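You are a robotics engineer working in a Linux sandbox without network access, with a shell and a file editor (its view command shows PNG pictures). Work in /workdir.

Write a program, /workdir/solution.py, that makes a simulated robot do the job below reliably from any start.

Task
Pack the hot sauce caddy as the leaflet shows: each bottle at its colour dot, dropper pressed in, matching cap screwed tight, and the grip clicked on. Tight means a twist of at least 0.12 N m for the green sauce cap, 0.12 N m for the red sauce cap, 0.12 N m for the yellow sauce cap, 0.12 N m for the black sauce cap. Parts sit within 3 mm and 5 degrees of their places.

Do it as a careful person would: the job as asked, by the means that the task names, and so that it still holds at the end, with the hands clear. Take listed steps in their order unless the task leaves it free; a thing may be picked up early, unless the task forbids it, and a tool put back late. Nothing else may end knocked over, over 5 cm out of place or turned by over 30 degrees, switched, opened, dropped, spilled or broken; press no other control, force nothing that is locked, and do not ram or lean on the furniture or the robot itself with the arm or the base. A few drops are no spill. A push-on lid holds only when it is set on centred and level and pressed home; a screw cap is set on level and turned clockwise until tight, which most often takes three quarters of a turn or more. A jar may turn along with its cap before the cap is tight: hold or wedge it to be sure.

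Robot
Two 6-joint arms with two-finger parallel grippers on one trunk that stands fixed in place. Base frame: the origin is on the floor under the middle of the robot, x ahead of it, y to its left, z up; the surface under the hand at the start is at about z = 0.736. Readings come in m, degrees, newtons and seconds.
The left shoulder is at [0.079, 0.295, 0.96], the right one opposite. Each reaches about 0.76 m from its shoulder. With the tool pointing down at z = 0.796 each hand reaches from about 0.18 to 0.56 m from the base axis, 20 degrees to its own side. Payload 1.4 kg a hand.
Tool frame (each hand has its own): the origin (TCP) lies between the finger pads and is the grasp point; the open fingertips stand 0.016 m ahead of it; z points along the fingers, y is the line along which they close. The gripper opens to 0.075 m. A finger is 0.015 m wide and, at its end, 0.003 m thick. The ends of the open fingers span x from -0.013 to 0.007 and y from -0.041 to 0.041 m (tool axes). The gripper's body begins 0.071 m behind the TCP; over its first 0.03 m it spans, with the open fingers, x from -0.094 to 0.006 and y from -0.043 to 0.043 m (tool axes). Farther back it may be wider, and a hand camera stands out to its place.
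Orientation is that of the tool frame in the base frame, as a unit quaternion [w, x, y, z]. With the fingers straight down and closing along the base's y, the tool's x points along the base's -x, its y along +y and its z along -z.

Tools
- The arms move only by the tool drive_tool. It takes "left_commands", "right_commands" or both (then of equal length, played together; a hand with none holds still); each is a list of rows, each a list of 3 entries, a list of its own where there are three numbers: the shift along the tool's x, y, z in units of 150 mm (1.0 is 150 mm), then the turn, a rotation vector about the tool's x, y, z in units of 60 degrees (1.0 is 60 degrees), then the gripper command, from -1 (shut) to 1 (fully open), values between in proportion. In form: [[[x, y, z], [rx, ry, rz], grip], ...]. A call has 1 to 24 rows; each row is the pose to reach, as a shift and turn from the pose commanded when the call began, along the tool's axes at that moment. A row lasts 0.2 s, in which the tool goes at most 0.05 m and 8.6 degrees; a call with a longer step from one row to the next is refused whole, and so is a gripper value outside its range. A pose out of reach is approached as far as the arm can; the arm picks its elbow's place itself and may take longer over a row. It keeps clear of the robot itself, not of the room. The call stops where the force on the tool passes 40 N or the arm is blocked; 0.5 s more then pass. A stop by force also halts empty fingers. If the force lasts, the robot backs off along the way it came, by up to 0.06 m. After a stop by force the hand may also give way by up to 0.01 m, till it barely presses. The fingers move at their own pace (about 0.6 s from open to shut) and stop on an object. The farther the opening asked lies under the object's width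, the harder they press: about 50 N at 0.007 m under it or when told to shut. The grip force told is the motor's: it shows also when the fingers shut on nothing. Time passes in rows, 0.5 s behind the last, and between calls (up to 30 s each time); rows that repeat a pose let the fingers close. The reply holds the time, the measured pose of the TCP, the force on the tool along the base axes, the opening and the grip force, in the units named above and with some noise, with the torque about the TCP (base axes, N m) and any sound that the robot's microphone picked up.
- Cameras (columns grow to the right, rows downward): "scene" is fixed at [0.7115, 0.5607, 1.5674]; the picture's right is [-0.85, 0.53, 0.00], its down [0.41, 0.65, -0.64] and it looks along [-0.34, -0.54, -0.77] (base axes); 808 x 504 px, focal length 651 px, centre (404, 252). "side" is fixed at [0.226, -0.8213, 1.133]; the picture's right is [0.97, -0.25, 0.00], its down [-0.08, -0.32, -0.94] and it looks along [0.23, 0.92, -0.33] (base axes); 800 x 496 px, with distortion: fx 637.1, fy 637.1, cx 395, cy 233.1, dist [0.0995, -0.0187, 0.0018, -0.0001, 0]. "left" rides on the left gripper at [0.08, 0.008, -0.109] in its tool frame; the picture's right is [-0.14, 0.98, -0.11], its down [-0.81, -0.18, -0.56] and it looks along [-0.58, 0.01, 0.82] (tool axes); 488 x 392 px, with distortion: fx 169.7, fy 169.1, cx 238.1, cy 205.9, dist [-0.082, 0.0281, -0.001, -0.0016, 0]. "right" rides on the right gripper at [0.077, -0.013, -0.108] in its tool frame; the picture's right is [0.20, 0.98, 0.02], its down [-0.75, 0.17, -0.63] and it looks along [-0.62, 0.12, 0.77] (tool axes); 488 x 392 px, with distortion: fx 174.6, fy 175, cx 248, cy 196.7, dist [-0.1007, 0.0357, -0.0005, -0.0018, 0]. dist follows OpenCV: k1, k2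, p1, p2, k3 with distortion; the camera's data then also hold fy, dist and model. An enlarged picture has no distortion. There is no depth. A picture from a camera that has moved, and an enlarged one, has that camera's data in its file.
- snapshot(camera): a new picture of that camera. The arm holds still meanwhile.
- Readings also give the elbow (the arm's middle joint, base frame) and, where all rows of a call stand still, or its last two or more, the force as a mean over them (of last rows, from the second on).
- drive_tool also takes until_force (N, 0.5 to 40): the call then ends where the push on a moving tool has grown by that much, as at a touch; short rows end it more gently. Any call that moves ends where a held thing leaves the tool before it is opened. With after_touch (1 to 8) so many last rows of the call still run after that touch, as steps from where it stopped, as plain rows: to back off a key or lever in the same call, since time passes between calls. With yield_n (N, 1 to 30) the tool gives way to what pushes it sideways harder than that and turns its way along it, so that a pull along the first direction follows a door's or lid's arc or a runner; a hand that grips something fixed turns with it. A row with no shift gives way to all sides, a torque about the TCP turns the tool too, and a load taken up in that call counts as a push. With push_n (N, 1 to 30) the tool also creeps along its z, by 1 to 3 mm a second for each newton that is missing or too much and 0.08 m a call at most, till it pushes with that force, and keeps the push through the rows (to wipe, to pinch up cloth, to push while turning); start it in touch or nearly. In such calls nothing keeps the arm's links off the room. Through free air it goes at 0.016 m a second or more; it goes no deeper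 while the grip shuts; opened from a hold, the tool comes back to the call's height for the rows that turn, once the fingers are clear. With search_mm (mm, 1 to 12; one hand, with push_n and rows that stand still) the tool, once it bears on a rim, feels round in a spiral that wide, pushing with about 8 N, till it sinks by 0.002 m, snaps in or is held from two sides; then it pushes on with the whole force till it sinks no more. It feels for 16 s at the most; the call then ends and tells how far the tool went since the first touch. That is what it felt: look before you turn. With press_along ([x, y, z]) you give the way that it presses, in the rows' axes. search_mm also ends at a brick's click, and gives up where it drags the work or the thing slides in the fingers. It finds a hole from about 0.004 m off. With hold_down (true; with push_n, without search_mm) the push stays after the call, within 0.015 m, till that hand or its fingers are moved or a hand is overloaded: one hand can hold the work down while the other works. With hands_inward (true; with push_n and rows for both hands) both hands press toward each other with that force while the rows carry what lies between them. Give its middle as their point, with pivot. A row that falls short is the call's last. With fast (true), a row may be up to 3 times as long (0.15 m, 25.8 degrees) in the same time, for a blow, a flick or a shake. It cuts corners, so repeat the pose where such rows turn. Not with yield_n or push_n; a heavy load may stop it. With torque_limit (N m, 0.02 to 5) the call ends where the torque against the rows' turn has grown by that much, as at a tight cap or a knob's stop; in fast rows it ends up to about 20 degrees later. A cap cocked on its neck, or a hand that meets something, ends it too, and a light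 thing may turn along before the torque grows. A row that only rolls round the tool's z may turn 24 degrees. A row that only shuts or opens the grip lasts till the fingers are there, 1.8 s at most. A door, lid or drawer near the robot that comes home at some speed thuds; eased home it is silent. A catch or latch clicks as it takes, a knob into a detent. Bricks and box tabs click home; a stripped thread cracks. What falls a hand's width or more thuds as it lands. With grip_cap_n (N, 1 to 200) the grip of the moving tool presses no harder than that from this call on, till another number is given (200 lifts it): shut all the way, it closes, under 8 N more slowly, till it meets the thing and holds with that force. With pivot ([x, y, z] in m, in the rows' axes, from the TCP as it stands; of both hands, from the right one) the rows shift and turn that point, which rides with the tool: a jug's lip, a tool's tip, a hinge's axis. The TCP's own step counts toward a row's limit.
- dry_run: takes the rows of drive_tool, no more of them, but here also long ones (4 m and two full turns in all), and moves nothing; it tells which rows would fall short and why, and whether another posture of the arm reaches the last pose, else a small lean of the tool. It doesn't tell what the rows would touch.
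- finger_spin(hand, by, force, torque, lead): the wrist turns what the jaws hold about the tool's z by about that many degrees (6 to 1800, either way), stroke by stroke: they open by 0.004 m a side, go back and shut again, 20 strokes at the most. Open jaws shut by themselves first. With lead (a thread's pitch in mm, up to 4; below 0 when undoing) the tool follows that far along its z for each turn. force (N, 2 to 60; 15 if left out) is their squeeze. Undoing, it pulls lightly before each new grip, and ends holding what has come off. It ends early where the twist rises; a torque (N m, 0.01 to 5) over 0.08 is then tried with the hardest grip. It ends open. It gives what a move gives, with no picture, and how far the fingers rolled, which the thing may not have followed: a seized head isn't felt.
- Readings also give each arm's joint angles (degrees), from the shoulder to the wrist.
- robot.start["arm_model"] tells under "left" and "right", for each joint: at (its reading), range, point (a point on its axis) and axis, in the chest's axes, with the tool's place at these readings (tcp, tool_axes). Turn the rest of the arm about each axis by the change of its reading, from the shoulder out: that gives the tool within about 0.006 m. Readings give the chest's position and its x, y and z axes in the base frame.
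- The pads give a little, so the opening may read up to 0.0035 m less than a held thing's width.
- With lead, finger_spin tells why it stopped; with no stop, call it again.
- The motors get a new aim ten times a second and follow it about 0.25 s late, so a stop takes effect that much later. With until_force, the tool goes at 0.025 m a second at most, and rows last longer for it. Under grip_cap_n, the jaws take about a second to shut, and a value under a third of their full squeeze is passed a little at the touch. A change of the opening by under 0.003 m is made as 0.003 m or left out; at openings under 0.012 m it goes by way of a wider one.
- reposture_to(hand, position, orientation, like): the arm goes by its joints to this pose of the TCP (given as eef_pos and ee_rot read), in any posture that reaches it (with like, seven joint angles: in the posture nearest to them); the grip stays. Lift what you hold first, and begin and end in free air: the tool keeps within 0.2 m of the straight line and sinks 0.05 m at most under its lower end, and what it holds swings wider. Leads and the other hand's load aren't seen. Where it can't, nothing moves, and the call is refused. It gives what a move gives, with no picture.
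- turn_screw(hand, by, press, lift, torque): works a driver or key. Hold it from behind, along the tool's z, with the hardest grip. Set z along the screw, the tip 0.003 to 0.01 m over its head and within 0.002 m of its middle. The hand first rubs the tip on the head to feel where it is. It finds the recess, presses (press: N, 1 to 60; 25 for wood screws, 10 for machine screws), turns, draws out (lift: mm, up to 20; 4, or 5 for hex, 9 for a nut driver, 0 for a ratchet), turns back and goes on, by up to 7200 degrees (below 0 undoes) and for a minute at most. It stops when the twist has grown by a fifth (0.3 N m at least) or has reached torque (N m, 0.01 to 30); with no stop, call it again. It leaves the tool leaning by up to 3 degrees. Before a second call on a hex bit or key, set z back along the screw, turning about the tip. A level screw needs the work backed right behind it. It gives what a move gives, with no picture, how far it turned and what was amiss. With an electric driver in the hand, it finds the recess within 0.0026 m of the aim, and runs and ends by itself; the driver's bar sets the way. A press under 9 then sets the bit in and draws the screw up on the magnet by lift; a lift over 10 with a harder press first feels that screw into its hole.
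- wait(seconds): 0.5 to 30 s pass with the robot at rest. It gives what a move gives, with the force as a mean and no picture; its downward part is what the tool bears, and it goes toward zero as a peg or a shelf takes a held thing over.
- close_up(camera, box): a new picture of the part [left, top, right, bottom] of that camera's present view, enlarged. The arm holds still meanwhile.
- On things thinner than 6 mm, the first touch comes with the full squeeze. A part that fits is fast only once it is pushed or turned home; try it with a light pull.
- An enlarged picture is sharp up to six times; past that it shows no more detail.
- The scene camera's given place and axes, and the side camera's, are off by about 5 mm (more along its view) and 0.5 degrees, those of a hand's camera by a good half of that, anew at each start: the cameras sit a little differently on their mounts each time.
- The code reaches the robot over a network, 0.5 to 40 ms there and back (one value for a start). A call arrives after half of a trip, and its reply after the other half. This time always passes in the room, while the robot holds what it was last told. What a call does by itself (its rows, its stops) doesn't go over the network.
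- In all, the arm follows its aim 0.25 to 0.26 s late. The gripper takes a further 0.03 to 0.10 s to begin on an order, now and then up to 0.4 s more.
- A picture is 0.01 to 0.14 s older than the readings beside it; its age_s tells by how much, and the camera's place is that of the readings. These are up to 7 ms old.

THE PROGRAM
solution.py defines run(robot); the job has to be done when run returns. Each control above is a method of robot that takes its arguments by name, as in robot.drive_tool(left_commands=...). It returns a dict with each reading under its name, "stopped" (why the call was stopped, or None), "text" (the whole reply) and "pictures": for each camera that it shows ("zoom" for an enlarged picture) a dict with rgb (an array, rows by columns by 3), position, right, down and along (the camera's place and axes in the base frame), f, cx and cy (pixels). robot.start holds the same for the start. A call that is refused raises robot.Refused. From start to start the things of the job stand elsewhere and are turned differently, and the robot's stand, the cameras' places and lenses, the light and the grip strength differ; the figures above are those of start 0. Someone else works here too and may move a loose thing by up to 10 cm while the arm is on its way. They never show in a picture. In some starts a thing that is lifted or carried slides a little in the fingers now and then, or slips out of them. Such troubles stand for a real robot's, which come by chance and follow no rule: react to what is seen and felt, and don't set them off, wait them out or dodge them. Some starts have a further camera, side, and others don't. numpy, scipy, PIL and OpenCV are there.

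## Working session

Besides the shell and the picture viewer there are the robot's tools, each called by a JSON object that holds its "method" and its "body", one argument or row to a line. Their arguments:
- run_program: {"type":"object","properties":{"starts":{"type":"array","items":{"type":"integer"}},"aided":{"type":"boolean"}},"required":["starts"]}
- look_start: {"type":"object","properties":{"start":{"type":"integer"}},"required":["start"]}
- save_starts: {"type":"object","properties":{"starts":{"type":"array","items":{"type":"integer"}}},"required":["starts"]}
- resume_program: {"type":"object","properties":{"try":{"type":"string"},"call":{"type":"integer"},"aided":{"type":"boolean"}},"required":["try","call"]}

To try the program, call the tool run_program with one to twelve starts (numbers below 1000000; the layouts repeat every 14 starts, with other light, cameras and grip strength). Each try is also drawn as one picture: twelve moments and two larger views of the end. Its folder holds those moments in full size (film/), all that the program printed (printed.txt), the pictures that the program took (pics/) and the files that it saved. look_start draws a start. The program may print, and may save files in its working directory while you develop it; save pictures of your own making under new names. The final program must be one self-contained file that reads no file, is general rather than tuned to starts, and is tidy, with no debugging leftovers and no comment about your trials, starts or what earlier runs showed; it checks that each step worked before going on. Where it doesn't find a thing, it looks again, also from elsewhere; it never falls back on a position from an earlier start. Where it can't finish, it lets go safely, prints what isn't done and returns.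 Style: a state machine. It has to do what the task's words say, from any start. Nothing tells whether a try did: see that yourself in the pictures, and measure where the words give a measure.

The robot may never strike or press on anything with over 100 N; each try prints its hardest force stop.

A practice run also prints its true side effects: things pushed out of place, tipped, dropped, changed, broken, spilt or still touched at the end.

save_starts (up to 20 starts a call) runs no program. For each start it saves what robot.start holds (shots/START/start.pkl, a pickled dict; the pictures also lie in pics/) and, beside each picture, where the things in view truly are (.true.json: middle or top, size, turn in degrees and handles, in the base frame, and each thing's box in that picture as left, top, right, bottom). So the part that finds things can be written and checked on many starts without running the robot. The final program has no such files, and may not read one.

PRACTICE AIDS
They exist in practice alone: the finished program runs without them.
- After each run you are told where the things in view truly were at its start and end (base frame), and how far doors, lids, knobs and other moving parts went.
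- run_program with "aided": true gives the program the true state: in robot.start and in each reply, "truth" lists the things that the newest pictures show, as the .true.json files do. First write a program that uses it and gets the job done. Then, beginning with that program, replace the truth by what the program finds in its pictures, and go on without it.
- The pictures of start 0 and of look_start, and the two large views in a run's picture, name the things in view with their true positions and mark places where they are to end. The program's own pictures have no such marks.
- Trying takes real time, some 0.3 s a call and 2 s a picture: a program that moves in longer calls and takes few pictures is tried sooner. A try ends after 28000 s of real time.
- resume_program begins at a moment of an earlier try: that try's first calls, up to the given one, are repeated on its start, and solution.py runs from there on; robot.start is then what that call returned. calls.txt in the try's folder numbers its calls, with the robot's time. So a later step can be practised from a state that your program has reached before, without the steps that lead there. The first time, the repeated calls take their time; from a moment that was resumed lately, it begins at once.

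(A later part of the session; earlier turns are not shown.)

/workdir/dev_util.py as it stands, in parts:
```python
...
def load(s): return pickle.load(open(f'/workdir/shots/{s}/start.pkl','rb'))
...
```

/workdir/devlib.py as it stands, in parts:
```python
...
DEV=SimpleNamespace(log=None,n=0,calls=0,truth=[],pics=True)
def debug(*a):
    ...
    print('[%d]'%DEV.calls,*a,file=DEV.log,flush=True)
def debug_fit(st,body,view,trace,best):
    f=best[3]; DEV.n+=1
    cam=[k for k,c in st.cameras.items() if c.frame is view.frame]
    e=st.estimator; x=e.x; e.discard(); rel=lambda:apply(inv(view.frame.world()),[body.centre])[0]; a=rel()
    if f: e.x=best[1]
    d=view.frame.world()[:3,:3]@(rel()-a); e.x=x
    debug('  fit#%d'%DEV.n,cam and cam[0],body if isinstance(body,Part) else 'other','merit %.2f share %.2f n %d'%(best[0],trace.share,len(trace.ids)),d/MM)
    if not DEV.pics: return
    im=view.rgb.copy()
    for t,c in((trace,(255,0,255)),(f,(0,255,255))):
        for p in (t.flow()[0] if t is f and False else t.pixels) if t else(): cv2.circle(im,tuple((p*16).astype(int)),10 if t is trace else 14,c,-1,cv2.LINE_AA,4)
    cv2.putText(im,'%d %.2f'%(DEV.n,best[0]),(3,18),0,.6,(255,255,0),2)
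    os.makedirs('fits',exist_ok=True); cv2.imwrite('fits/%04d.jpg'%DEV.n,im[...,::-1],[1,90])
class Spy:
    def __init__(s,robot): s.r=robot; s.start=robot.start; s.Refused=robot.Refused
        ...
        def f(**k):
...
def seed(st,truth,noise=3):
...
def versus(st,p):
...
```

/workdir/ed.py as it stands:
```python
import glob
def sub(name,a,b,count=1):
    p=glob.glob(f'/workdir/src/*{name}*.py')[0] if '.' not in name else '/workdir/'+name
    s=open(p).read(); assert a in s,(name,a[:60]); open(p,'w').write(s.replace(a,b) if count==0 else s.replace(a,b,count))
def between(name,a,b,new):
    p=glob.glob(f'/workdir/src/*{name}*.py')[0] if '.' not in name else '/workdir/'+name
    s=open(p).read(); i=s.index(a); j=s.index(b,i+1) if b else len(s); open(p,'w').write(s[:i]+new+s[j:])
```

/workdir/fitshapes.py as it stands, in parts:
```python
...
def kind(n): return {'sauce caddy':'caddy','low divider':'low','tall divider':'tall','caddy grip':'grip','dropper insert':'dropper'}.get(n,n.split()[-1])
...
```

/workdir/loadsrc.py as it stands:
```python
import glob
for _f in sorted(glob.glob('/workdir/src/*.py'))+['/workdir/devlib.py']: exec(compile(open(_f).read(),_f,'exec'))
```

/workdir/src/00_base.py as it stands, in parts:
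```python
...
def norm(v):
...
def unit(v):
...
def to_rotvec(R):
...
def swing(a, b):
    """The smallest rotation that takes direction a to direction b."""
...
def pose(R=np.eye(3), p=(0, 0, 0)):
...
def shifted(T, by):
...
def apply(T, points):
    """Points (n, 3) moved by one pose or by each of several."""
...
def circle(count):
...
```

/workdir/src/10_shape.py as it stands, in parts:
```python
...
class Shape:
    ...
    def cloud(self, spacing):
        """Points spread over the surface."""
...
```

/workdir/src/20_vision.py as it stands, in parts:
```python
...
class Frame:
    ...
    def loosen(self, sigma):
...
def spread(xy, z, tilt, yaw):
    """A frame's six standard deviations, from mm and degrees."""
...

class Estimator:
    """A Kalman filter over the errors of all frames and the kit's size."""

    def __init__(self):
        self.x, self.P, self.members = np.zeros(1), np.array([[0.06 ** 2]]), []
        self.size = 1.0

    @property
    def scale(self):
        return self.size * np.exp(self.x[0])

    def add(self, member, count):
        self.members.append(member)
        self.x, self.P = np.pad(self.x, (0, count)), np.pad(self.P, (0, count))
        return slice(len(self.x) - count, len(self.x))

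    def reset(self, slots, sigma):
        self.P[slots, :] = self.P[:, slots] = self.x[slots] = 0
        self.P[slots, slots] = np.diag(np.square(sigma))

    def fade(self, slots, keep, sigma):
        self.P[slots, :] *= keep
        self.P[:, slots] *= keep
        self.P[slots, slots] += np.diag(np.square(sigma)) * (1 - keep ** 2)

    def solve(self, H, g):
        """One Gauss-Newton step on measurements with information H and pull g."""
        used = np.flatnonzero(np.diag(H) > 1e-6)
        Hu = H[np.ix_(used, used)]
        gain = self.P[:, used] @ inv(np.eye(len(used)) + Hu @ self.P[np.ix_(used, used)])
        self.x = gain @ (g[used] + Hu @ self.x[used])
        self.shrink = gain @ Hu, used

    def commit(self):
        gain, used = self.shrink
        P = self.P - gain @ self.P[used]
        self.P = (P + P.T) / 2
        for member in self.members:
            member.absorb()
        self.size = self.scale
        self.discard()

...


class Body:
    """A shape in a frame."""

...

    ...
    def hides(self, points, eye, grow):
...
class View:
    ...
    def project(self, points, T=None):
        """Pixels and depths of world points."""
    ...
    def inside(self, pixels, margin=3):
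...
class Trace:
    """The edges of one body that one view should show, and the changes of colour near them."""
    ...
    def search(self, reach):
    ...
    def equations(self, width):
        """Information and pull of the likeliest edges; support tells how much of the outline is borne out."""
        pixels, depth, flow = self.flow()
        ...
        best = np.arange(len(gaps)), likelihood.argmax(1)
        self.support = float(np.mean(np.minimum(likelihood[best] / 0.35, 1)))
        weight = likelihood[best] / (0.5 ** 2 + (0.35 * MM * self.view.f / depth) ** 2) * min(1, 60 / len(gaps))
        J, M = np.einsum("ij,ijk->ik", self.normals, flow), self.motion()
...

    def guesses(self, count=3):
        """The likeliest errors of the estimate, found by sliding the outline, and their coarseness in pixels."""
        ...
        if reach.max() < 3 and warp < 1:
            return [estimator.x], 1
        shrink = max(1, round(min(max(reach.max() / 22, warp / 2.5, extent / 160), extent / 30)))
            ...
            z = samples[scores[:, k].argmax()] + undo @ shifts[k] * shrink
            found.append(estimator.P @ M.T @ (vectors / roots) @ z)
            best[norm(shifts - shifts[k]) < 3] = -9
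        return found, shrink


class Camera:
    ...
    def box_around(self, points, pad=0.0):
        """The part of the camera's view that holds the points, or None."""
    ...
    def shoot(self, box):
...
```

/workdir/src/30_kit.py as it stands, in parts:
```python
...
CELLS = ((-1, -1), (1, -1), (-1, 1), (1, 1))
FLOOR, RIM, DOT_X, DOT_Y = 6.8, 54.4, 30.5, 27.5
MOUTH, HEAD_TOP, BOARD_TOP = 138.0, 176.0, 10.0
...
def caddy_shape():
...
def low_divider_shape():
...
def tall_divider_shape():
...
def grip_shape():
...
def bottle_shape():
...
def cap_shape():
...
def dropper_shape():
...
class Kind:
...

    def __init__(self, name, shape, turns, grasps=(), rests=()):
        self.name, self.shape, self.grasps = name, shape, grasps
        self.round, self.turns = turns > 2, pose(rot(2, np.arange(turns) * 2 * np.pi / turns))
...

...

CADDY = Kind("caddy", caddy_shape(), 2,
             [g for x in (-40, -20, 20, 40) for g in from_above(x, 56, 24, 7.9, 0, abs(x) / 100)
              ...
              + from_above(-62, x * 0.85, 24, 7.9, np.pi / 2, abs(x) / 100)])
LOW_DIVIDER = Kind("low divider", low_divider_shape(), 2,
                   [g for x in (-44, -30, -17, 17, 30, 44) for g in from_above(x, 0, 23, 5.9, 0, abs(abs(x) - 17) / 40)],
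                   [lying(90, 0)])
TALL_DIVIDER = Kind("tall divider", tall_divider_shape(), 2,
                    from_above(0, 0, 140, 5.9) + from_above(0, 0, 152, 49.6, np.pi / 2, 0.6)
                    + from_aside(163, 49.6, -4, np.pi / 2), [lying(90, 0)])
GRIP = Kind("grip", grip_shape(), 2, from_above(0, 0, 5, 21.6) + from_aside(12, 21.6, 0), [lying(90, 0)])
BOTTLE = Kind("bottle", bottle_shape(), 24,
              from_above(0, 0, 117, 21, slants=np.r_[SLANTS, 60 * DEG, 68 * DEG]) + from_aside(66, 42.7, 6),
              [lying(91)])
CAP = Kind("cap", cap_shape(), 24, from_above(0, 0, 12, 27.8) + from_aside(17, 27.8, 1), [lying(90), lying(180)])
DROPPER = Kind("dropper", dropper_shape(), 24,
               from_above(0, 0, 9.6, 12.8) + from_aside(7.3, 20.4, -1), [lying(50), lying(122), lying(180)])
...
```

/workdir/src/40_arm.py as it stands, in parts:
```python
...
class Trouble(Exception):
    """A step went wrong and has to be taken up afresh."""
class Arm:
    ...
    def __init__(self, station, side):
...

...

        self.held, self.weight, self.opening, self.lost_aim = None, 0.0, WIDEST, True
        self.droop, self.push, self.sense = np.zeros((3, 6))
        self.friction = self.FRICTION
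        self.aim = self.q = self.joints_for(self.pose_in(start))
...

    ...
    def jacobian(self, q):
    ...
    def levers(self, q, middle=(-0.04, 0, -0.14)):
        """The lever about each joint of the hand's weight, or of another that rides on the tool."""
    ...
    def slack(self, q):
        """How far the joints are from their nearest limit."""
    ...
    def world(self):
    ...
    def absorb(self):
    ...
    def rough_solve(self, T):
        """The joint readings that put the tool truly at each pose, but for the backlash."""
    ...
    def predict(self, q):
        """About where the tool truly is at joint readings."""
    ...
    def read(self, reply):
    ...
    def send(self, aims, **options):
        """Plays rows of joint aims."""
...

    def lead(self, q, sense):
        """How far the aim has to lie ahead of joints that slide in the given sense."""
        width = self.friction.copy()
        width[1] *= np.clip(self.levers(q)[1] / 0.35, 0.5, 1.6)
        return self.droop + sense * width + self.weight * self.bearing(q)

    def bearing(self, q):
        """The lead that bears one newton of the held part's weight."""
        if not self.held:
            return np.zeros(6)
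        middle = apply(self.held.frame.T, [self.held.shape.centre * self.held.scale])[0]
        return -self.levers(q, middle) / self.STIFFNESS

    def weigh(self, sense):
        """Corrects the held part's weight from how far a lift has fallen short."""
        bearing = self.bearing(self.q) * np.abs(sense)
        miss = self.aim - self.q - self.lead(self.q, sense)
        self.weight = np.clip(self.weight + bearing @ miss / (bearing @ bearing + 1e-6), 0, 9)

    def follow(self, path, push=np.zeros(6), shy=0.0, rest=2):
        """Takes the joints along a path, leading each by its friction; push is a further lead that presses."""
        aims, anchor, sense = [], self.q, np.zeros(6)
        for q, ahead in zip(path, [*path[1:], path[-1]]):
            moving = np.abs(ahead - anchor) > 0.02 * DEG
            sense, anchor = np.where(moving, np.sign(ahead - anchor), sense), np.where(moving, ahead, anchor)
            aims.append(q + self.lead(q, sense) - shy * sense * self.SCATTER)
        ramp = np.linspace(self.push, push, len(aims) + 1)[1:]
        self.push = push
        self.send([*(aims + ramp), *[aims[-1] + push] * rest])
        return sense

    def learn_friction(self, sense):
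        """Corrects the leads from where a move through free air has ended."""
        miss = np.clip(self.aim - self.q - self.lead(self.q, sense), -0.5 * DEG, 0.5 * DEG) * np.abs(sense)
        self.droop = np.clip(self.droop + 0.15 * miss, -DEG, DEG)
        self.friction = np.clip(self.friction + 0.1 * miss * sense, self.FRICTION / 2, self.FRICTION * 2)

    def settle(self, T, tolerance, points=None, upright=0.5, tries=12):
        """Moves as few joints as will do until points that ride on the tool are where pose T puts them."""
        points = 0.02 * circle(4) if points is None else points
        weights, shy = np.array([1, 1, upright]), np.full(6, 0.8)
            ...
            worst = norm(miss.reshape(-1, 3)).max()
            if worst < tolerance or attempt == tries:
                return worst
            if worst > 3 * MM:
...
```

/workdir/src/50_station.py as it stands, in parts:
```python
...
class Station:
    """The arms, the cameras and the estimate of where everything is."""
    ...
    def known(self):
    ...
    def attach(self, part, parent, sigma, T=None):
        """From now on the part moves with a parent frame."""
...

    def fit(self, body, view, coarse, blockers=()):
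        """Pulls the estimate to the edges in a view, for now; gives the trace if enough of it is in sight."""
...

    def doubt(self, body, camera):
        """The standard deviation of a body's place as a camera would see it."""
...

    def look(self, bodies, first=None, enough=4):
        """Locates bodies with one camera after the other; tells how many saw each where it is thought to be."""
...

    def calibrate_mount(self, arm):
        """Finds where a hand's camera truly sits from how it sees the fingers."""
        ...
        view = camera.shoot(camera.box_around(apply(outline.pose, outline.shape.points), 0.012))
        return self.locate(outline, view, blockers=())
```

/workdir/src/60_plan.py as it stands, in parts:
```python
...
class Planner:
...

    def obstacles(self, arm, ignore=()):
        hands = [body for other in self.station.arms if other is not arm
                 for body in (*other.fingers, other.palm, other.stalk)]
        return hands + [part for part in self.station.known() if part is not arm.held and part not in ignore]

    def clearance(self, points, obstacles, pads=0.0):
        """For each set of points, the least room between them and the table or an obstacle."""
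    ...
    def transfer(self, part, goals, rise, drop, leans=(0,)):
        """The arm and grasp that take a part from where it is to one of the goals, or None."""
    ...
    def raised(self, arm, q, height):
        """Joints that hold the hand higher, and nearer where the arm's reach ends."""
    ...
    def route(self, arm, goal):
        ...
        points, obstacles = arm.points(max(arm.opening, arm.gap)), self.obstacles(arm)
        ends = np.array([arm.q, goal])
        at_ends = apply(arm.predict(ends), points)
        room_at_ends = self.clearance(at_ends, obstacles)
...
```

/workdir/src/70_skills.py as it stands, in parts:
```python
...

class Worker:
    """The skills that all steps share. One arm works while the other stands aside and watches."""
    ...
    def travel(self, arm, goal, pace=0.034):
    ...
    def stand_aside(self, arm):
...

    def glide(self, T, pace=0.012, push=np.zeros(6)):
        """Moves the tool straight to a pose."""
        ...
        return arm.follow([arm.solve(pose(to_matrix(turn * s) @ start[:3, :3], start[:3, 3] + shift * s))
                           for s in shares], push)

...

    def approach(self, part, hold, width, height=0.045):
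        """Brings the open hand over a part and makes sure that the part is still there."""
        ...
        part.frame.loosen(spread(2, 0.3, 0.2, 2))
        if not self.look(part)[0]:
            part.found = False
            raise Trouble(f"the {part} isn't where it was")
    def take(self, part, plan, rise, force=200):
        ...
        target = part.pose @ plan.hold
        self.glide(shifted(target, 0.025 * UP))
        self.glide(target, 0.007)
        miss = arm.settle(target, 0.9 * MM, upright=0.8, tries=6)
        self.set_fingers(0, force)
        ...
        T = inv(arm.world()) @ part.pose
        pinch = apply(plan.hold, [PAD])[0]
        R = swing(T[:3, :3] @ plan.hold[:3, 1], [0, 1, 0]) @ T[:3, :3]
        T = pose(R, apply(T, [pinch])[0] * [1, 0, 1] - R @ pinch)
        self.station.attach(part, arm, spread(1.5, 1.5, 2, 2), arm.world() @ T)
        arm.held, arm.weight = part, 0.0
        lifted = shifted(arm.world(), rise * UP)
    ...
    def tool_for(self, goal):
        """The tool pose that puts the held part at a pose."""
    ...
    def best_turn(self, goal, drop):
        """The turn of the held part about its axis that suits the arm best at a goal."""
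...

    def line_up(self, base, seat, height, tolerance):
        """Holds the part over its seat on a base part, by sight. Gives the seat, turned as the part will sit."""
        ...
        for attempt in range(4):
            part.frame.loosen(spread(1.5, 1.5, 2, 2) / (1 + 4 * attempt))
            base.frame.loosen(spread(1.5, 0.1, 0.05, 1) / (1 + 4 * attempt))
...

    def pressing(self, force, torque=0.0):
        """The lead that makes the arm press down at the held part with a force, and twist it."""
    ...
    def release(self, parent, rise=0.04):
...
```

View /workdir/tmp/a.png

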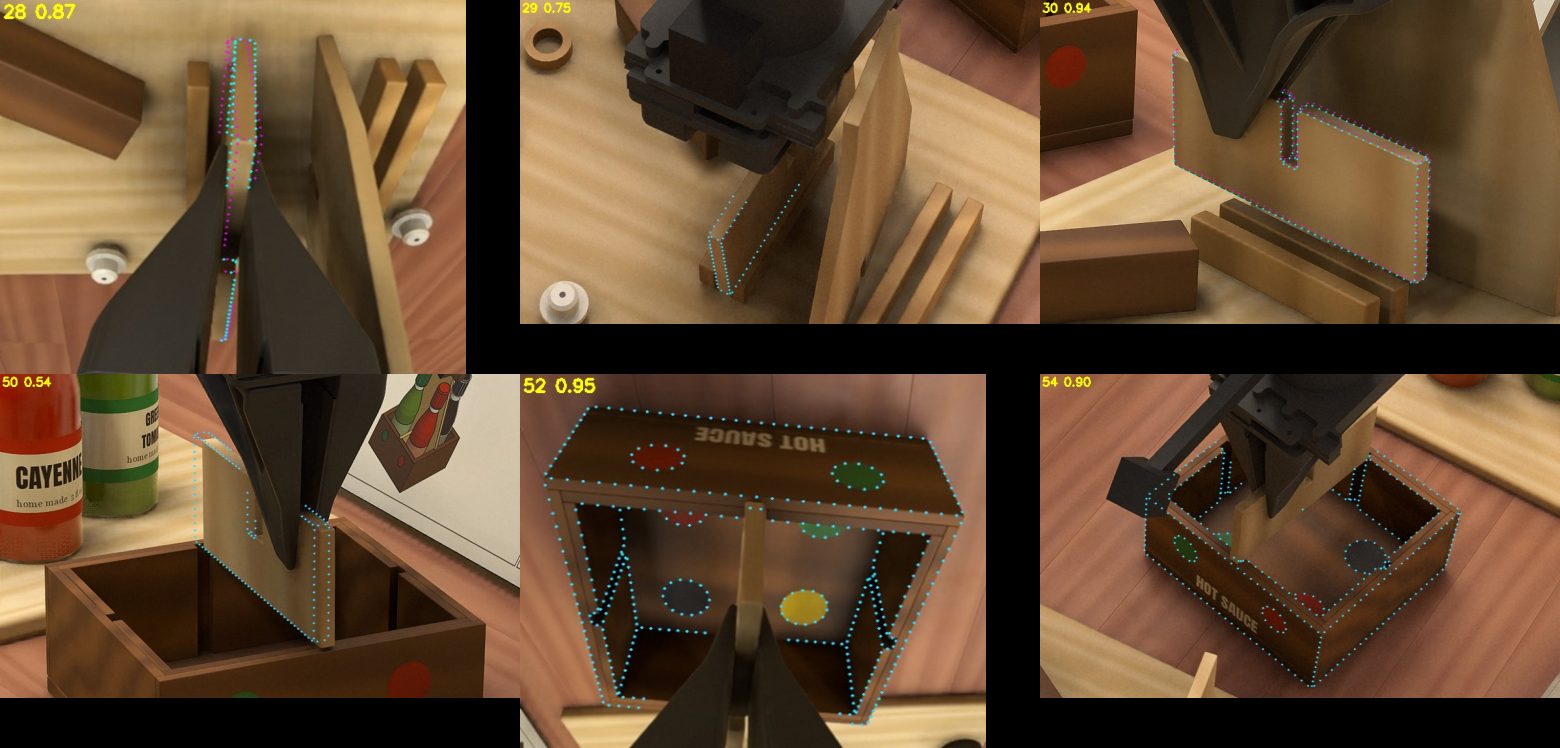

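```bash
cd /workdir && python3 -c "
import pickle,numpy as np
np.set_printoptions(precision=2,suppress=True,linewidth=200)
for k in('caddy','low','tall','grip','dropper','cap','bottle'):
  for s in(12,3,11):
    F=pickle.load(open(f'runs/010_start{s}/fit.pkl','rb')); print(k,round(F['scale'],3),F['dims'][k])
"
python3 - <<'E'
from ed import *
between('vision','class Estimator:','class Body:','''class Estimator:
    """A Kalman filter over the errors of all frames and the kit's size.

    x is the estimate being tried; it is drawn toward the kept one, whose covariance is P.
    """

    def __init__(self):
        self.x, self.kept, self.P = np.zeros(1), np.zeros(1), np.array([[0.06 ** 2]])
        self.size, self.members = 1.0, []

    @property
    def scale(self):
        return self.size * np.exp(self.x[0])

    def add(self, member, count):
        self.members.append(member)
        self.restore((np.pad(self.x, (0, count)), np.pad(self.P, (0, count))))
        return slice(len(self.x) - count, len(self.x))

    def reset(self, slots, sigma):
        self.fade(slots, 0, sigma)

    def fade(self, slots, keep, sigma):
        self.P[slots, :] *= keep
        self.P[:, slots] *= keep
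        self.P[slots, slots] += np.diag(np.square(sigma)) * (1 - keep ** 2)

    def solve(self, H, g):
        """One Gauss-Newton step on measurements with information H and pull g."""
        used = np.flatnonzero(np.diag(H) > 1e-6)
        H = H[np.ix_(used, used)]
        damping = inv(np.eye(len(used)) + H @ self.P[np.ix_(used, used)])
        pull = damping @ (g[used] + H @ (self.x - self.kept)[used])
        self.x = self.kept + self.P[:, used] @ pull
        self.surprise, self.gain = pull @ (self.x - self.kept)[used], (damping @ H, used)

    def outcome(self):
        """The state that the last step has led to."""
        gain, used = self.gain
        P = self.P - self.P[:, used] @ gain @ self.P[used]
        return self.x, (P + P.T) / 2

    def state(self):
        return self.kept, self.P

    def restore(self, state):
        self.kept, self.P = state
        self.x = self.kept

    def commit(self):
        for member in self.members:
            member.absorb()
        self.size = self.scale
        self.restore((np.zeros(len(self.x)), self.P))


''')
sub('vision','''            return [estimator.x], 1''','''            return []''')
sub('vision','''found.append(estimator.P @ M.T @ (vectors / roots) @ z)''','''found.append((estimator.kept + estimator.P @ M.T @ (vectors / roots) @ z, shrink))''')
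sub('vision','return found, shrink','return found')
between('station','    def fit(','    def doubt','''    def fit(self, body, views, coarse, blockers):
        """Pulls the estimate being tried to the edges in the views; gives their traces."""
        stages = [(2 * coarse + 3, (1.5 * coarse + 1, coarse + 0.5))] if coarse else []
        for reach, widths in stages + [(4, (1.8, 1.3, 1.3))]:
            traces = [t for t in (Trace(view, body, blockers) for view in views) if len(t.ids) >= 16]
            for trace in traces:
                trace.search(reach)
            for width in widths if traces else ():
                self.estimator.solve(*map(sum, zip(*(trace.equations(width) for trace in traces))))
        return traces

    def match(self, body, view, blockers):
        """The merit of the best fit of a body in one view, and the state that it leads to."""
        estimator, best = self.estimator, (0, None)
        trace = Trace(view, body, blockers)
        for guess, coarse in [(estimator.kept, 1)] + trace.guesses() if len(trace.ids) >= 16 else ():
            estimator.x = guess
            for fitted in self.fit(body, [view], coarse, blockers):
                merit = fitted.merit - 0.003 * estimator.surprise
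                if merit > best[0]:
                    best = merit, estimator.outcome()
        estimator.x = estimator.kept
        return best

    def locate(self, body, views, need=0.64, blockers=None):
        """Fits a body to all views that bear it out together, and tells how many do."""
        blockers, estimator = self.blockers() if blockers is None else blockers, self.estimator
        first = [t for t in (Trace(view, body, blockers) for view in views) if len(t.ids) >= 24 and t.share > 0.22]
        views = [t.view for t in sorted(first, key=lambda t: -t.share)]
        start, best = estimator.state(), (0, [], None)
        for lead in range(len(views)):
            merits, agreeing = [], []
            for view in views[lead:] + views[:lead]:
                merit, state = self.match(body, view, blockers)
                merits.append(merit)
                if merit >= need:
                    estimator.restore(state)
                    agreeing.append(view)
                elif not agreeing:
                    break
            total = np.maximum(np.subtract(merits, 0.5), 0).sum()
            if agreeing and total > best[0]:
                best = total, agreeing, estimator.x
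            estimator.restore(start)
            if min(merits) > need + 0.1:
                break
        traces = []
        if best[1]:
            estimator.x = best[2]
            traces = self.fit(body, best[1], 0, blockers)
        debug_fit(self, body, first, traces)  # DEV
        estimator.restore(estimator.outcome() if traces else start)
        estimator.commit()
        return len(traces)

''')
between('station','    def look(','    def calibrate_mount','''    def photograph(self, body, taken, cameras=None):
        """Close views of a body from every camera that can see it; views already taken are used again."""
        outline = apply(body.sized, body.shape.vertices)
        points = apply(body.sized, body.kind.cloud[::len(body.kind.cloud) // 40 + 1])
        views = []
        for camera in cameras or self.cameras.values():
            eye, pad = camera.frame.world()[:3, 3], 3 * self.doubt(body, camera) + 6 * MM
            box = camera.box_around(outline, pad)
            hidden = np.any([other.hides(points, eye, 0) for other in self.blockers() if other is not body], 0)
            if box is None or hidden.mean() > 0.85:
                continue
            wanted = camera.f * camera.size[0] / (box[2] - box[0])
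            fitting = [view for view in taken if view.frame is camera.frame and view.f > 0.7 * wanted
                       and view.inside(view.project(outline)[0], pad * view.f / norm(body.centre - eye)).all()]
            views.append(fitting[0] if fitting else camera.shoot(box))
        taken += views
        return views

    def look(self, *bodies):
        """Locates bodies near where they are thought to be; tells for each how many cameras saw it."""
        taken = []
        return [self.locate(body, self.photograph(body, taken)) for body in bodies]

''')
sub('station','self.locate(outline, view, blockers=())','self.locate(outline, [view], blockers=())')
sub('vision','''        self.support = float(np.mean(np.minimum(likelihood[best] / 0.35, 1)))
''','''        self.merit = np.mean(np.minimum(likelihood[best] / 0.35, 1)) - 0.12 * (1 - self.share)
''')
sub('vision','support tells how much','merit tells how much')
between('skills','    def look(','    def approach','''    def look(self, *parts):
        return self.station.look(*parts)

''')
between('devlib.py','def debug_fit','class Spy','''def debug_fit(st,body,first,traces):
    e=st.estimator; x=e.x; out=[]; sur=e.surprise if traces else 0
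    for t0 in first:
        view=t0.view; DEV.n+=1; cam=([k for k,c in st.cameras.items() if c.frame is view.frame] or['?'])[0]
        rel=lambda:apply(inv(view.frame.world()),[body.centre])[0]; e.x=e.kept; a=rel(); e.x=x; d=norm(rel()-a)
        ok=[t for t in traces if t.view is view]; f=ok[0] if ok else Trace(view,body,st.blockers())
        if not ok:
            f.merit=0
            if len(f.ids): f.search(4); f.equations(1.3)
        out.append('#%d %s %s%.2f/%.1f d%.1f'%(DEV.n,cam[:2],'' if ok else '!',f.merit,t0.share,d/MM))
        if not DEV.pics: continue
        im=view.rgb.copy()
        for t,c in((t0,(255,0,255)),(f,(0,255,255))):
            for p in t.pixels: cv2.circle(im,tuple((p*16).astype(int)),8 if t is t0 else 14,c,-1,cv2.LINE_AA,4)
        lo=np.maximum(t0.pixels.min(0)-60,0).astype(int); hi=(t0.pixels.max(0)+60).astype(int); im=im[lo[1]:hi[1],lo[0]:hi[0]].copy()
        cv2.putText(im,'%d %.2f'%(DEV.n,f.merit),(3,14),0,.5,(255,255,0),1)
        os.makedirs('fits',exist_ok=True); cv2.imwrite('fits/%04d.jpg'%DEV.n,im[...,::-1],[1,90])
    debug('  fit',body if isinstance(body,Part) else 'other','x2 %.0f'%sur,' '.join(out))
''')
sub('skills','''        pinch = apply(plan.hold, [PAD])[0]
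        R = swing(T[:3, :3] @ plan.hold[:3, 1], [0, 1, 0]) @ T[:3, :3]''','''        pinch, across = apply(plan.hold, [PAD])[0], unit(plan.hold[:3, 1] * [1, 1, 0])
        R = swing(T[:3, :3] @ across, [0, 1, 0]) @ T[:3, :3]''')
sub('skills','spread(1.5, 1.5, 2, 2), arm.world() @ T','IN_HAND, arm.world() @ T')
sub('skills','part.frame.loosen(spread(1.5, 1.5, 2, 2) /','part.frame.loosen(IN_HAND /')
sub('skills','class Worker:','''IN_HAND = np.array([1.5 * MM, 0.4 * MM, 1.5 * MM, 0.7 * DEG, 2.5 * DEG, 0.7 * DEG])


class Worker:''')
sub('skills','''    def pressing(''','''    def offset(self, base, seat):
        """The pose of the held part in the axes of its seat."""
        return inv(base.pose @ seat) @ self.arm.held.pose

    def feel_in(self, base, seat, below, tries=14, reach=1.6 * MM):
        """Lowers the held part under a light push, feeling round where it bears, till it is below a height."""
        stalls = 0
        while stalls < tries:
            height = self.offset(base, seat)[2, 3]
            if height < below:
                return True
            aside = reach * np.sqrt(max(stalls - 2, 0) / tries) * rot(2, 2.4 * stalls)[:, 0]
            self.glide(self.tool_for(base.pose @ seat @ pose(p=aside + (height - 5 * MM) * UP)), 0.002)
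            E = self.offset(base, seat)  # DEV
            debug("feel", stalls, E[:3, 3] / MM, to_rotvec(E[:3, :3]) / DEG, self.arm.force)  # DEV
            stalls += self.offset(base, seat)[2, 3] > height - 1.5 * MM
        return False

    def pressing(''')
sub('arm','''            if worst < tolerance or attempt == tries:
''','''            trail = [*trail, worst / MM] if attempt else [worst / MM]  # DEV
            if worst < tolerance or attempt == tries:
                debug("  settle", np.array(trail)) if attempt else 0  # DEV
''')
E
```

```text
caddy 0.924 [132.   120.07  54.47   7.83   3.97   6.94   6.7   30.55  27.55  11.94  34.04  34.83   9.01   7.03]
caddy 0.96 [132.   120.05  54.25   7.9    3.92   6.8    6.73  30.54  27.53  11.93  34.07  35.12   8.91   6.72]
caddy 0.989 [132.   120.04  54.16   7.91   3.9    6.75   6.78  30.57  27.52  11.94  34.06  35.08   8.93   6.72]
low 0.924 [110.59   5.77  45.57   7.37  22.24]
low 0.96 [110.54   5.95  45.52   7.48  21.81]
low 0.989 [110.3    5.89  45.38   7.45  21.74]
tall 0.924 [122.75   5.88 175.85   7.16  23.62  49.25 149.81  49.6 ]
tall 0.96 [122.45   5.9  175.95   7.25  23.77  49.72 150.3   49.54]
tall 0.989 [122.42   5.96 175.75   7.13  23.85  49.48 149.83  49.55]
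grip 0.924 [83.79 21.72 23.44]
grip 0.96 [83.53 21.57 23.26]
grip 0.989 [83.51 21.53 23.14]
dropper 0.924 [ 5.35  6.78  2.57 10.17  5.96  8.8   6.4  15.97  6.31 16.17  0.91]
dropper 0.96 [ 5.49  7.18  2.33 10.26  7.    8.46  6.41 15.89  6.01 16.59  1.24]
dropper 0.989 [ 6.51  8.29  1.67 10.21  3.06  5.43  6.39 12.83  6.28 13.2   0.98]
cap 0.924 [13.9  27.92 12.18 30.09]
cap 0.96 [13.89 27.66 12.14 29.83]
cap 0.989 [13.83 27.69 12.13 29.84]
bottle 0.924 [ 21.01   0.89  21.29  76.3   17.64  13.3   10.58 114.88  22.14  17.71  24.92  52.09  59.95]
bottle 0.96 [ 20.95   0.25  21.24  75.53  17.66  13.16  10.55 114.04  22.17  17.65  23.8   51.78  59.84]
bottle 0.989 [ 20.81   0.24  21.31  75.41  17.72  13.19  10.6  114.27  22.14  17.65  24.1   52.02  59.83]
```

```bash
cd /workdir && cat > solution.py <<'E'
exec(open('/workdir/loadsrc.py').read())
def begin(robot):
    robot=Spy(robot); st=Station(robot); w=Worker(st); sc=seed(st,robot.start['truth'])
    for a in st.arms:
        a.opening=.04; w.stand_aside(a); st.calibrate_mount(a)
    st.look(*st.known())
    debug('scale',sc,st.scale,'level',st.level)
    return st,w
def move_caddy(st,w):
    c=st.caddy; goals=[pose(rot(2,y*DEG),(.39,0.045,st.level)) for y in(0,)]
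    p=w.planner.transfer(c,goals,.015,.015); debug(p.arm.side,p.cost,p.grasp.point,p.grasp.slant/DEG)
    w.take(c,p,.02); a=w.arm; G=p.goal@w.best_turn(p.goal,.015)
    w.travel(a,a.solve(w.tool_for(shifted(G,.02*UP)))); c.frame.loosen(spread(1,1,1,1)); w.look(c); w.glide(w.tool_for(shifted(G,-.001*UP)),.006); w.release(st.table)
    st.attach(c,st.table,spread(3,0,0,3),G); w.look(c); debug(versus(st,c))
def insert(st,w,part,base,seat,depth,rise,tol=.6*MM,forces=(8,)):
    p=w.planner.transfer(part,[base.pose@seat],rise,depth+.004,(0,-6,6)); debug(part,p.arm.side,p.cost,p.grasp.point/MM,p.grasp.slant/DEG,p.grasp.width)
    w.take(part,p,rise); a=w.arm
    seat=w.line_up(base,seat,depth+.003,tol)
    assert w.feel_in(base,seat,max(depth-.009,.002))
    for h in(depth/2,0,-.003) if depth>.02 else ():
        w.glide(w.tool_for(shifted(base.pose@seat,h*UP)),.004); E=inv(base.pose@seat)@part.pose
        debug('h %.1f'%(h/MM),E[:3,3]/MM,to_rotvec(E[:3,:3])/DEG,a.force)
    for f in forces:
        a.follow([a.q]*3,w.pressing(f)); E=inv(base.pose@seat)@part.pose; debug('f',f,E[:3,3]/MM,to_rotvec(E[:3,:3])/DEG,a.force)
    w.release(base.frame); base.frame.loosen(spread(1.5,0.1,0.1,1)); w.look(base,part); E=inv(base.pose@seat)@part.pose; debug('end',E[:3,3]/MM,to_rotvec(E[:3,:3])/DEG,versus(st,part),versus(st,base))
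def run(robot):
  try:
    st,w=begin(robot); move_caddy(st,w); s=st.scale*MM
    insert(st,w,st.low,st.caddy,pose(rot(2,np.pi/2),(0,0,FLOOR*s)),(RIM-FLOOR)*s,.024)
    insert(st,w,st.tall,st.caddy,pose(p=(0,0,FLOOR*s)),(RIM-FLOOR)*s,.024)
    for c,cell in zip(COLOURS,CELLS): insert(st,w,st.bottles[c],st.caddy,pose(p=np.array([*cell,1])*(DOT_X,DOT_Y,FLOOR)*s),(RIM-FLOOR)*s,.015,.8*MM,())
    w.stand_aside(w.arm)
  except Exception: debug(traceback.format_exc()); print(traceback.format_exc()[-100:])
E
```

```text
(no output)
```

{"method": "run_program", "body": {
  "starts": [11],
  "aided": true
}}

```text
start 11: the program ran to its end; ended at 157 s after 221 calls; force stops 0; side effects: sauce handle is still touched; picture: runs/016_start11/film.png
truly, at the start (base frame, m): sauce caddy middle [0.452, 0.043, 0.771], turned -5.0 degrees; low divider middle [0.486, -0.156, 0.776], turned 101.0 degrees; tall divider middle [0.534, -0.161, 0.841], turned 109.0 degrees; green sauce bottle middle [0.497, 0.26, 0.822], turned -138.0 degrees; red sauce bottle middle [0.442, 0.228, 0.822], turned 7.0 degrees; yellow sauce bottle middle [0.509, 0.339, 0.822], turned -63.0 degrees; black sauce bottle middle [0.434, 0.295, 0.822], turned -7.0 degrees; caddy grip middle [0.413, -0.134, 0.766], turned -19.0 degrees; dropper insert middle [0.45, -0.249, 0.762], turned 20.0 degrees; green sauce cap middle [0.39, 0.243, 0.769], turned -74.0 degrees; dropper insert middle [0.597, -0.189, 0.762], turned -102.0 degrees; red sauce cap middle [0.391, 0.4, 0.759], turned 129.0 degrees; dropper insert middle [0.32, -0.209, 0.754], turned -29.0 degrees; yellow sauce cap middle [0.312, 0.3, 0.769], turned 114.0 degrees; dropper insert middle [0.513, -0.313, 0.752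], turned 151.0 degrees; black sauce cap middle [0.306, 0.201, 0.769], turned -81.0 degrees
truly, at the end (base frame, m): sauce caddy middle [0.39, 0.046, 0.771], turned 0.0 degrees; low divider middle [0.39, 0.047, 0.773], turned 90.0 degrees; tall divider middle [0.393, 0.043, 0.884], turned -180.0 degrees; green sauce bottle middle [0.497, 0.26, 0.822], turned -138.0 degrees; red sauce bottle middle [0.442, 0.228, 0.822], turned 7.0 degrees; yellow sauce bottle middle [0.509, 0.339, 0.822], turned -63.0 degrees; black sauce bottle middle [0.434, 0.295, 0.822], turned -7.0 degrees; caddy grip middle [0.409, -0.134, 0.766], turned -16.0 degrees; dropper insert middle [0.452, -0.248, 0.762], turned 23.0 degrees; green sauce cap middle [0.39, 0.243, 0.769], turned -74.0 degrees; dropper insert middle [0.595, -0.18, 0.762], turned -99.0 degrees; red sauce cap middle [0.391, 0.4, 0.759], turned 129.0 degrees; dropper insert middle [0.319, -0.21, 0.754], turned -32.0 degrees; yellow sauce cap middle [0.312, 0.3, 0.769], turned 114.0 degrees; dropper insert middle [0.513, -0.313, 0.752], turned 151.0 degrees; black sauce cap middle [0.306, 0.201, 0.769], turned -81.0 degrees
base,seat,max(depth-.009,.002))
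           ~~~~~~~~~^^^^^^^^^^^^^^^^^^^^^^^^^^^^^^^^
AssertionError
```

```bash
cd /workdir && grep -v -e ' fit ' -e route runs/016_start11/log.txt | cut -c1-130 | head -130
```

```text
[54] scale 0.9886363636363636 0.987232190837046 level 0.7452166042452335
[54] left 0.7763170241263664 [-0.0  0.1  0.0] 10.0
[67]   settle [2.0 2.0 2.0 1.8 1.6 0.8]
[68] take caddy [451.9  42.8 772.3] yaw -5.3 tilt 0.1 | true [452.0  44.0 771.0] yaw -5.0 tilt 0 miss 0.8 gap 7.5 of 7.8
[69] weight 2.76 [-6.2  3.1 -7.6]
[70] weight 2.66 [-0.2 -0.2  0.8]
[74] held caddy [452.3  43.0 792.5] yaw -5.0 tilt 0.1 | true [452.0  44.0 791.0] yaw -5.0 tilt 0 [-0.1 -0.2 -0.0] [-1.0 -0.1  0.1]
[88] caddy [390.0  45.8 772.6] yaw 0.2 tilt 0.0 | true [390.0  46.0 771.0] yaw 0.0 tilt 0
[88] low divider left 6.353932888913952 [-17.0   0.0  31.7] 38.0 0.005900000000000001
[99]   settle [7.7 1.9 2.4 0.6]
[100] take low divider [ 486.3 -156.2  778.6] yaw 100.5 tilt 0.2 | true [ 484.0 -156.0  777.0] yaw 102.0 tilt 3 miss 0.6 gap 5.3 o
[101] weight 0.59 [-1.8 -0.3 -3.1]
[102] weight 0.75 [-1.1 -0.5 -1.7]
[106] held low divider [ 483.9 -156.4  800.8] yaw 103.1 tilt 4.1 | true [ 484.0 -156.0  799.0] yaw 103.0 tilt 4 [-2.2 -0.1 -2.5] [
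[115] line_up 3.87 low divider [389.6  46.8 838.9] yaw 90.6 tilt 0.5 | true [389.0  47.0 837.0] yaw 91.0 tilt 0 || caddy [389.9  4
[122]   settle [3.9 2.6 1.2 1.2 0.9 0.9 0.7 0.6]
[130] line_up 0.61 low divider [390.2  46.0 824.7] yaw 90.2 tilt 0.1 | true [390.0  47.0 823.0] yaw 90.0 tilt 0 || caddy [389.9  4
[131] feel 0 [ 0.0  0.1 45.0] [-0.1  0.1 -0.0] [0.4 0.3 0.7]
[132] feel 0 [-0.0  0.1 40.9] [-0.0  0.1  0.0] [0.1 0.0 1.2]
[133] feel 0 [ 0.1  0.3 36.0] [-0.0  0.1 -0.1] [0.2 0.4 1.1]
[134] h 23.5 [ 0.0  0.4 24.6] [-0.0  0.1 -0.0] [0.1 0.4 1.1]
[135] h 0.0 [0.2 0.9 0.0] [ 0.1  0.0 -0.0] [0.2 0.2 1.2]
[136] h -3.0 [-0.5  1.1 -0.1] [ 0.1  0.1 -0.1] [-0.7  0.5  3.1]
[137] f 8 [-0.1  1.4 -0.5] [ 0.1  0.0 -0.1] [ 0.6 -0.1  6.2]
[146] end [ 0.2 -0.3  0.0] [-0.2 -0.1  0.1] low divider [390.0  46.0 775.5] yaw 90.2 tilt 0.2 | true [390.0  47.0 773.0] yaw 90.0 
[146] tall divider left 3.0396468114876534 [  0.0   0.0 148.8] 52.0 0.005900000000000001
[159]   settle [3.5 2.7 2.2 1.9 1.9 1.9 1.9]
[160] take tall divider [ 530.0 -156.1  842.6] yaw 112.1 tilt 0.0 | true [ 528.0 -157.0  841.0] yaw 116.0 tilt 3 miss 1.9 gap 5.3 
[161] weight 1.19 [-2.3  1.3 -7.1]
[162] weight 2.05 [-1.5  0.5 -3.7]
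[163] weight 1.84 [-0.4 -0.4  2.4]
[167] held tall divider [ 529.0 -156.8  868.2] yaw 116.1 tilt 3.0 | true [ 529.0 -157.0  866.0] yaw 116.0 tilt 3 [-3.7  0.1 -2.6] 
[176] line_up 4.10 tall divider [390.2  44.8 903.4] yaw 179.9 tilt 0.4 | true [390.0  45.0 902.0] yaw 180.0 tilt 1 || caddy [389.8
[188]   settle [4.1 1.4 1.8 1.8 1.7 0.6 0.7 0.7 0.7 0.7 1.3 1.2 0.5]
[196] line_up 1.13 tall divider [389.3  45.7 887.8] yaw -179.9 tilt 0.5 | true [389.0  46.0 887.0] yaw -180.0 tilt 0 || caddy [389
[198]   settle [1.1 0.6 0.6]
[206] line_up 0.70 tall divider [389.5  45.5 888.9] yaw -179.9 tilt 0.3 | true [389.0  46.0 888.0] yaw -180.0 tilt 0 || caddy [389
[207] feel 0 [-1.7  1.9 47.5] [0.3 0.2 0.1] [ 0.6 -2.8 -0.1]
[208] feel 0 [-2.2  2.1 46.9] [ 0.3  0.3 -0.0] [-0.3 -0.5  2.2]
[209] feel 1 [-2.3  2.4 47.0] [0.3 0.3 0.0] [-0.2 -0.0  3.1]
[210] feel 2 [-3.3  3.5 46.5] [0.6 0.5 0.0] [-0.2 -0.2  1.8]
[211] feel 3 [-2.5  4.1 46.1] [ 0.6  0.5 -0.0] [0.3 0.6 1.5]
[212] feel 4 [-4.0  3.7 46.2] [ 0.6  0.7 -0.1] [-1.0  0.1  1.1]
[213] feel 5 [-3.4  4.4 46.0] [ 0.6  0.7 -0.1] [ 0.8 -0.3  1.4]
[214] feel 6 [-3.8  3.8 46.0] [ 0.6  0.7 -0.0] [-0.6 -0.2  1.2]
[215] feel 7 [-3.8  3.7 46.0] [ 0.6  0.7 -0.0] [-0.2 -1.1  2.3]
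[216] feel 8 [-3.4  3.9 45.7] [0.6 0.8 0.1] [ 0.8 -0.4  1.4]
[217] feel 9 [-4.2  3.3 45.7] [0.5 0.9 0.0] [-1.2 -0.9  2.0]
[218] feel 10 [-4.3  3.2 45.6] [0.5 0.9 0.1] [ 0.5 -2.0  2.4]
[219] feel 11 [-3.8  3.9 45.6] [ 0.5  0.9 -0.0] [-0.5  0.7  2.2]
[220] feel 12 [-4.7  3.1 45.9] [ 0.4  0.9 -0.0] [-1.5 -0.5  2.5]
[221] feel 13 [-4.0  3.9 45.5] [ 0.5  0.9 -0.1] [0.6 0.2 2.3]
[221] Traceback (most recent call last):
  File "solution.py", line 30, in run
    insert(st,w,st.tall,st.caddy,pose(p=(0,0,FLOOR*s)),(RIM-FLOOR)*s,.024)
    ~~~~~~^^^^^^^^^^^^^^^^^^^^^^^^^^^^^^^^^^^^^^^^^^^^^^^^^^^^^^^^^^^^^^^^
  File "solution.py", line 19, in insert
    assert w.feel_in(base,seat,max(depth-.009,.002))
           ~~~~~~~~~^^^^^^^^^^^^^^^^^^^^^^^^^^^^^^^^
AssertionError
```

```bash
cd /workdir && python3 - <<'E'
from ed import *
between('plan','    def obstacles(','    def clearance','''    def obstacles(self, arm, ignore=()):
        return [part for part in self.station.known() if part is not arm.held and part not in ignore]

''')
sub('plan','''        ends = np.array([arm.q, goal])
''','''        obstacles += [body for other in self.station.arms if other is not arm
                      for body in (*other.fingers, other.palm, other.stalk)]
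        ends = np.array([arm.q, goal])
''')
between('arm','    def lead(',None,'''    def lead(self, q, sense):
        """How far the aim has to lie ahead of joints that slide in the given sense, or stand."""
        width = self.FRICTION.copy()
        width[1] *= np.clip(self.levers(q)[1] / 0.35, 0.5, 1.6)
        lead = sense * width + (self.extra[0] * (1 - sense) + self.extra[1] * (1 + sense)) / 2
        if self.held:
            middle = apply(self.held.frame.T, [self.held.shape.centre * self.held.scale])[0]
            lead -= self.held.kind.weight * self.held.scale ** 3 * self.levers(q, middle) / self.STIFFNESS
        return lead

    def follow(self, path, push=np.zeros(6), shy=0.0, rest=2, free=False):
        """Takes the joints along a path, leading each by its friction; push is a further lead that presses.

        After a move through free air, the leads are corrected by where the joints have stopped.
        """
        aims, start, anchor, sense = [], self.q, self.q, np.zeros(6)
        for q, ahead in zip(path, [*path[1:], path[-1]]):
            moving = np.abs(ahead - anchor) > 0.02 * DEG
            sense, anchor = np.where(moving, np.sign(ahead - anchor), sense), np.where(moving, ahead, anchor)
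            aims.append(q + self.lead(q, sense) - shy * sense * self.SCATTER)
        ramp = np.linspace(self.push, push, len(aims) + 1)[1:]
        self.push = push
        self.send([*(aims + ramp), *[aims[-1] + push] * rest])
        if free:
            miss = np.clip(self.aim - self.q - self.lead(self.q, sense), -3 * self.SCATTER, 3 * self.SCATTER)
            stuck = np.abs(self.q - start) < 0.03 * DEG
            miss[stuck] = (sense * np.maximum(sense * miss, 1.2 * self.SCATTER))[stuck]
            self.extra = np.clip(self.extra + 0.4 * miss * [sense < 0, sense > 0], -0.9 * DEG, 0.9 * DEG)

    def settle(self, T, tolerance, points=0.02 * circle(4), lenient=UP * 0.5, tries=12):
        """Moves as few joints as will do until points that ride on the tool are where pose T puts them.

        The longer the vector lenient, the less a miss along it counts. Gives the miss that is left.
        """
        weights = np.eye(3) - np.outer(lenient, lenient)
        for attempt in range(tries + 1):
            here = apply(self.world(), points)
            miss = (apply(T, points) - here) @ weights
            worst = norm(miss).max()
            trail = [*trail, worst / MM] if attempt else [worst / MM]  # DEV
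            if worst < tolerance or attempt == tries:
                debug("  settle", np.array(trail)) if attempt else 0  # DEV
                return worst
            if worst > 3 * MM:
                self.follow(np.linspace(self.q, self.solve(T), 4)[1:], rest=1, free=True)
                continue
            J = self.jacobian(self.q).T[:, None]
            A = ((J[..., :3] + np.cross(J[..., 3:], here - self.world()[:3, 3])) @ weights).reshape(6, -1).T
            options = [(np.inf, (0,) * 6)]
            for used in list(itertools.product((0, 1), repeat=6))[1:]:
                B = A * used
                step = np.linalg.solve(B.T @ B + 0.03 ** 2 * np.eye(6), B.T @ miss.ravel())
                if self.slack(self.q + step) > min(self.slack(self.q), -0.3 * DEG) - 1e-6:
                    left = np.sum((B @ step - miss.ravel()) ** 2) + 0.1 * np.sum((B * self.SCATTER) ** 2)
                    options.append((left, tuple(step)))
            step = np.array(min(options)[1])
            step += self.BACKLASH * (np.sign(step) - self.sense) * (step != 0)
            self.follow([self.q + step], shy=0.4, rest=1, free=True)
''')
sub('arm','''        self.droop, self.push, self.sense = np.zeros((3, 6))
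        self.friction = self.FRICTION''','''        self.push, self.sense, self.extra = np.zeros(6), np.zeros(6), np.zeros((2, 6))''')
sub('arm','self.held, self.weight, self.opening, self.lost_aim = None, 0.0, WIDEST, True','self.held, self.opening, self.lost_aim = None, WIDEST, True')
sub('kit','def __init__(self, name, shape, turns, grasps=(), rests=()):\n        self.name, self.shape, self.grasps = name, shape, grasps','def __init__(self, name, shape, turns, weight=0.0, grasps=(), rests=()):\n        self.name, self.shape, self.weight, self.grasps = name, shape, weight, grasps')
for a,w in(('caddy_shape(), 2,',2.6),('low_divider_shape(), 2,',.2),('tall_divider_shape(), 2,',.7),('grip_shape(), 2,',.3),('bottle_shape(), 24,',2.2),('cap_shape(), 24,',0.05),('dropper_shape(), 24,',0.02)): sub('kit',a,a+' %s,'%w)
between('skills','        arm.held, arm.weight','        self.look(part)\n        debug("held"','''        arm.held = part
        self.glide(shifted(arm.world(), rise * UP), 0.006)
''')
sub('skills','arm.settle(target, 0.9 * MM, upright=0.8, tries=6)','arm.settle(target, 0.9 * MM, tries=6)')
sub('skills','def glide(self, T, pace=0.012, push=np.zeros(6)):','def glide(self, T, pace=0.012, **options):')
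sub('skills','for s in shares], push)','for s in shares], **options)')
sub('skills','''        self.glide(shifted(target, 0.025 * UP))
        self.glide(target, 0.007)''','''        self.glide(shifted(target, 0.025 * UP), 0.008, free=True)
        self.glide(target, 0.006, free=True)''')
between('skills','    def line_up(','    def pressing','''    def poise(self, entry, tolerance, tries=12):
        """Holds the part just off a pose, so that the shoulder alone can swing it down there."""
        arm, foot = self.arm, self.foot()
        q = arm.rough_solve(self.tool_for(entry))
        above = arm.predict(q - self.swing_down(2.5 * MM))
        way = unit((apply(above, foot) - apply(arm.predict(q), foot)).mean(0))
        return arm.settle(above, tolerance, foot, 0.8 * way, tries)

    def swing_down(self, depth):
        return np.eye(6)[1] * depth / self.arm.levers(self.arm.q, self.foot().mean(0))[1]

    def line_up(self, base, seat, height, tolerance):
        """Holds the part over its seat on a base part, by sight. Gives the seat, turned as the part will sit."""
        arm, part = self.arm, self.arm.held
        seat = seat @ self.best_turn(base.pose @ seat, height)
        entry = shifted(seat, height * UP)
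        self.travel(arm, self.planner.raised(arm, arm.solve(self.tool_for(base.pose @ entry)), 0.018))
        for attempt in range(4):
            part.frame.loosen(IN_HAND / (1 + 4 * attempt))
            base.frame.loosen(spread(1.5, 0.1, 0.05, 1) / (1 + 4 * attempt))
            if not all(self.look(base, part)):
                raise Trouble(f"the {part} or the {base} isn't where it was")
            miss = self.poise(base.pose @ entry, tolerance, 0)
            debug("line_up", "%.2f" % (miss / MM), versus(self.station, part), "||", versus(self.station, base))  # DEV
            if miss < 2 * tolerance:
                break
            if not attempt:
                self.glide(self.tool_for(shifted(base.pose @ entry, 0.009 * UP)), 0.004, free=True)
            self.poise(base.pose @ entry, tolerance)
        return seat

    def offset(self, base, seat):
        """The pose of the held part in the axes of its seat."""
        return inv(base.pose @ seat) @ self.arm.held.pose

    def peck(self, base, seat, height, tolerance, tries=8):
        """Dips the held part at the opening of its seat, a little elsewhere each time, until it goes in."""
        arm = self.arm
        for attempt in range(tries):
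            aside = tolerance * np.sqrt(max(attempt - 1, 0)) * rot(2, 2.4 * attempt)[:, 0]
            self.poise(base.pose @ shifted(seat, aside + height * UP), tolerance)
            for _ in range(2):
                over = self.offset(base, seat)[2, 3] - height
                arm.follow(np.linspace(arm.q, arm.q + self.swing_down(over + 4.5 * MM), 4)[1:])
                E = self.offset(base, seat)  # DEV
                debug("peck", attempt, E[:3, 3] / MM, "of %.1f" % (height / MM), to_rotvec(E[:3, :3]) / DEG, self.arm.force)  # DEV
                if self.offset(base, seat)[2, 3] < height - 2.5 * MM:
                    return True
            arm.follow([arm.q - self.swing_down(3.5 * MM)])
        return False

''')
sub('solution.py','''    seat=w.line_up(base,seat,depth+.003,tol)
    assert w.feel_in(base,seat,max(depth-.009,.002))''','''    seat=w.line_up(base,seat,depth,tol)
    assert w.peck(base,seat,depth,tol)''')
sub('solution.py','tol=.6*MM','tol=.45*MM')
sub('solution.py','w.look(c); w.glide(w.tool_for(shifted(G,-.001*UP)),.006); w.release(st.table)\n    st.attach(c,st.table,spread(3,0,0,3),G)','w.look(c); G[2,3]=st.level; w.glide(w.tool_for(shifted(G,-.001*UP)),.006); w.release(st.table)\n    st.attach(c,st.table,spread(3,0,0,3),G)')
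sub('kit','6.8, 54.4, 30.5','7.0, 54.6, 30.5')
E
```

```text
(no output)
```

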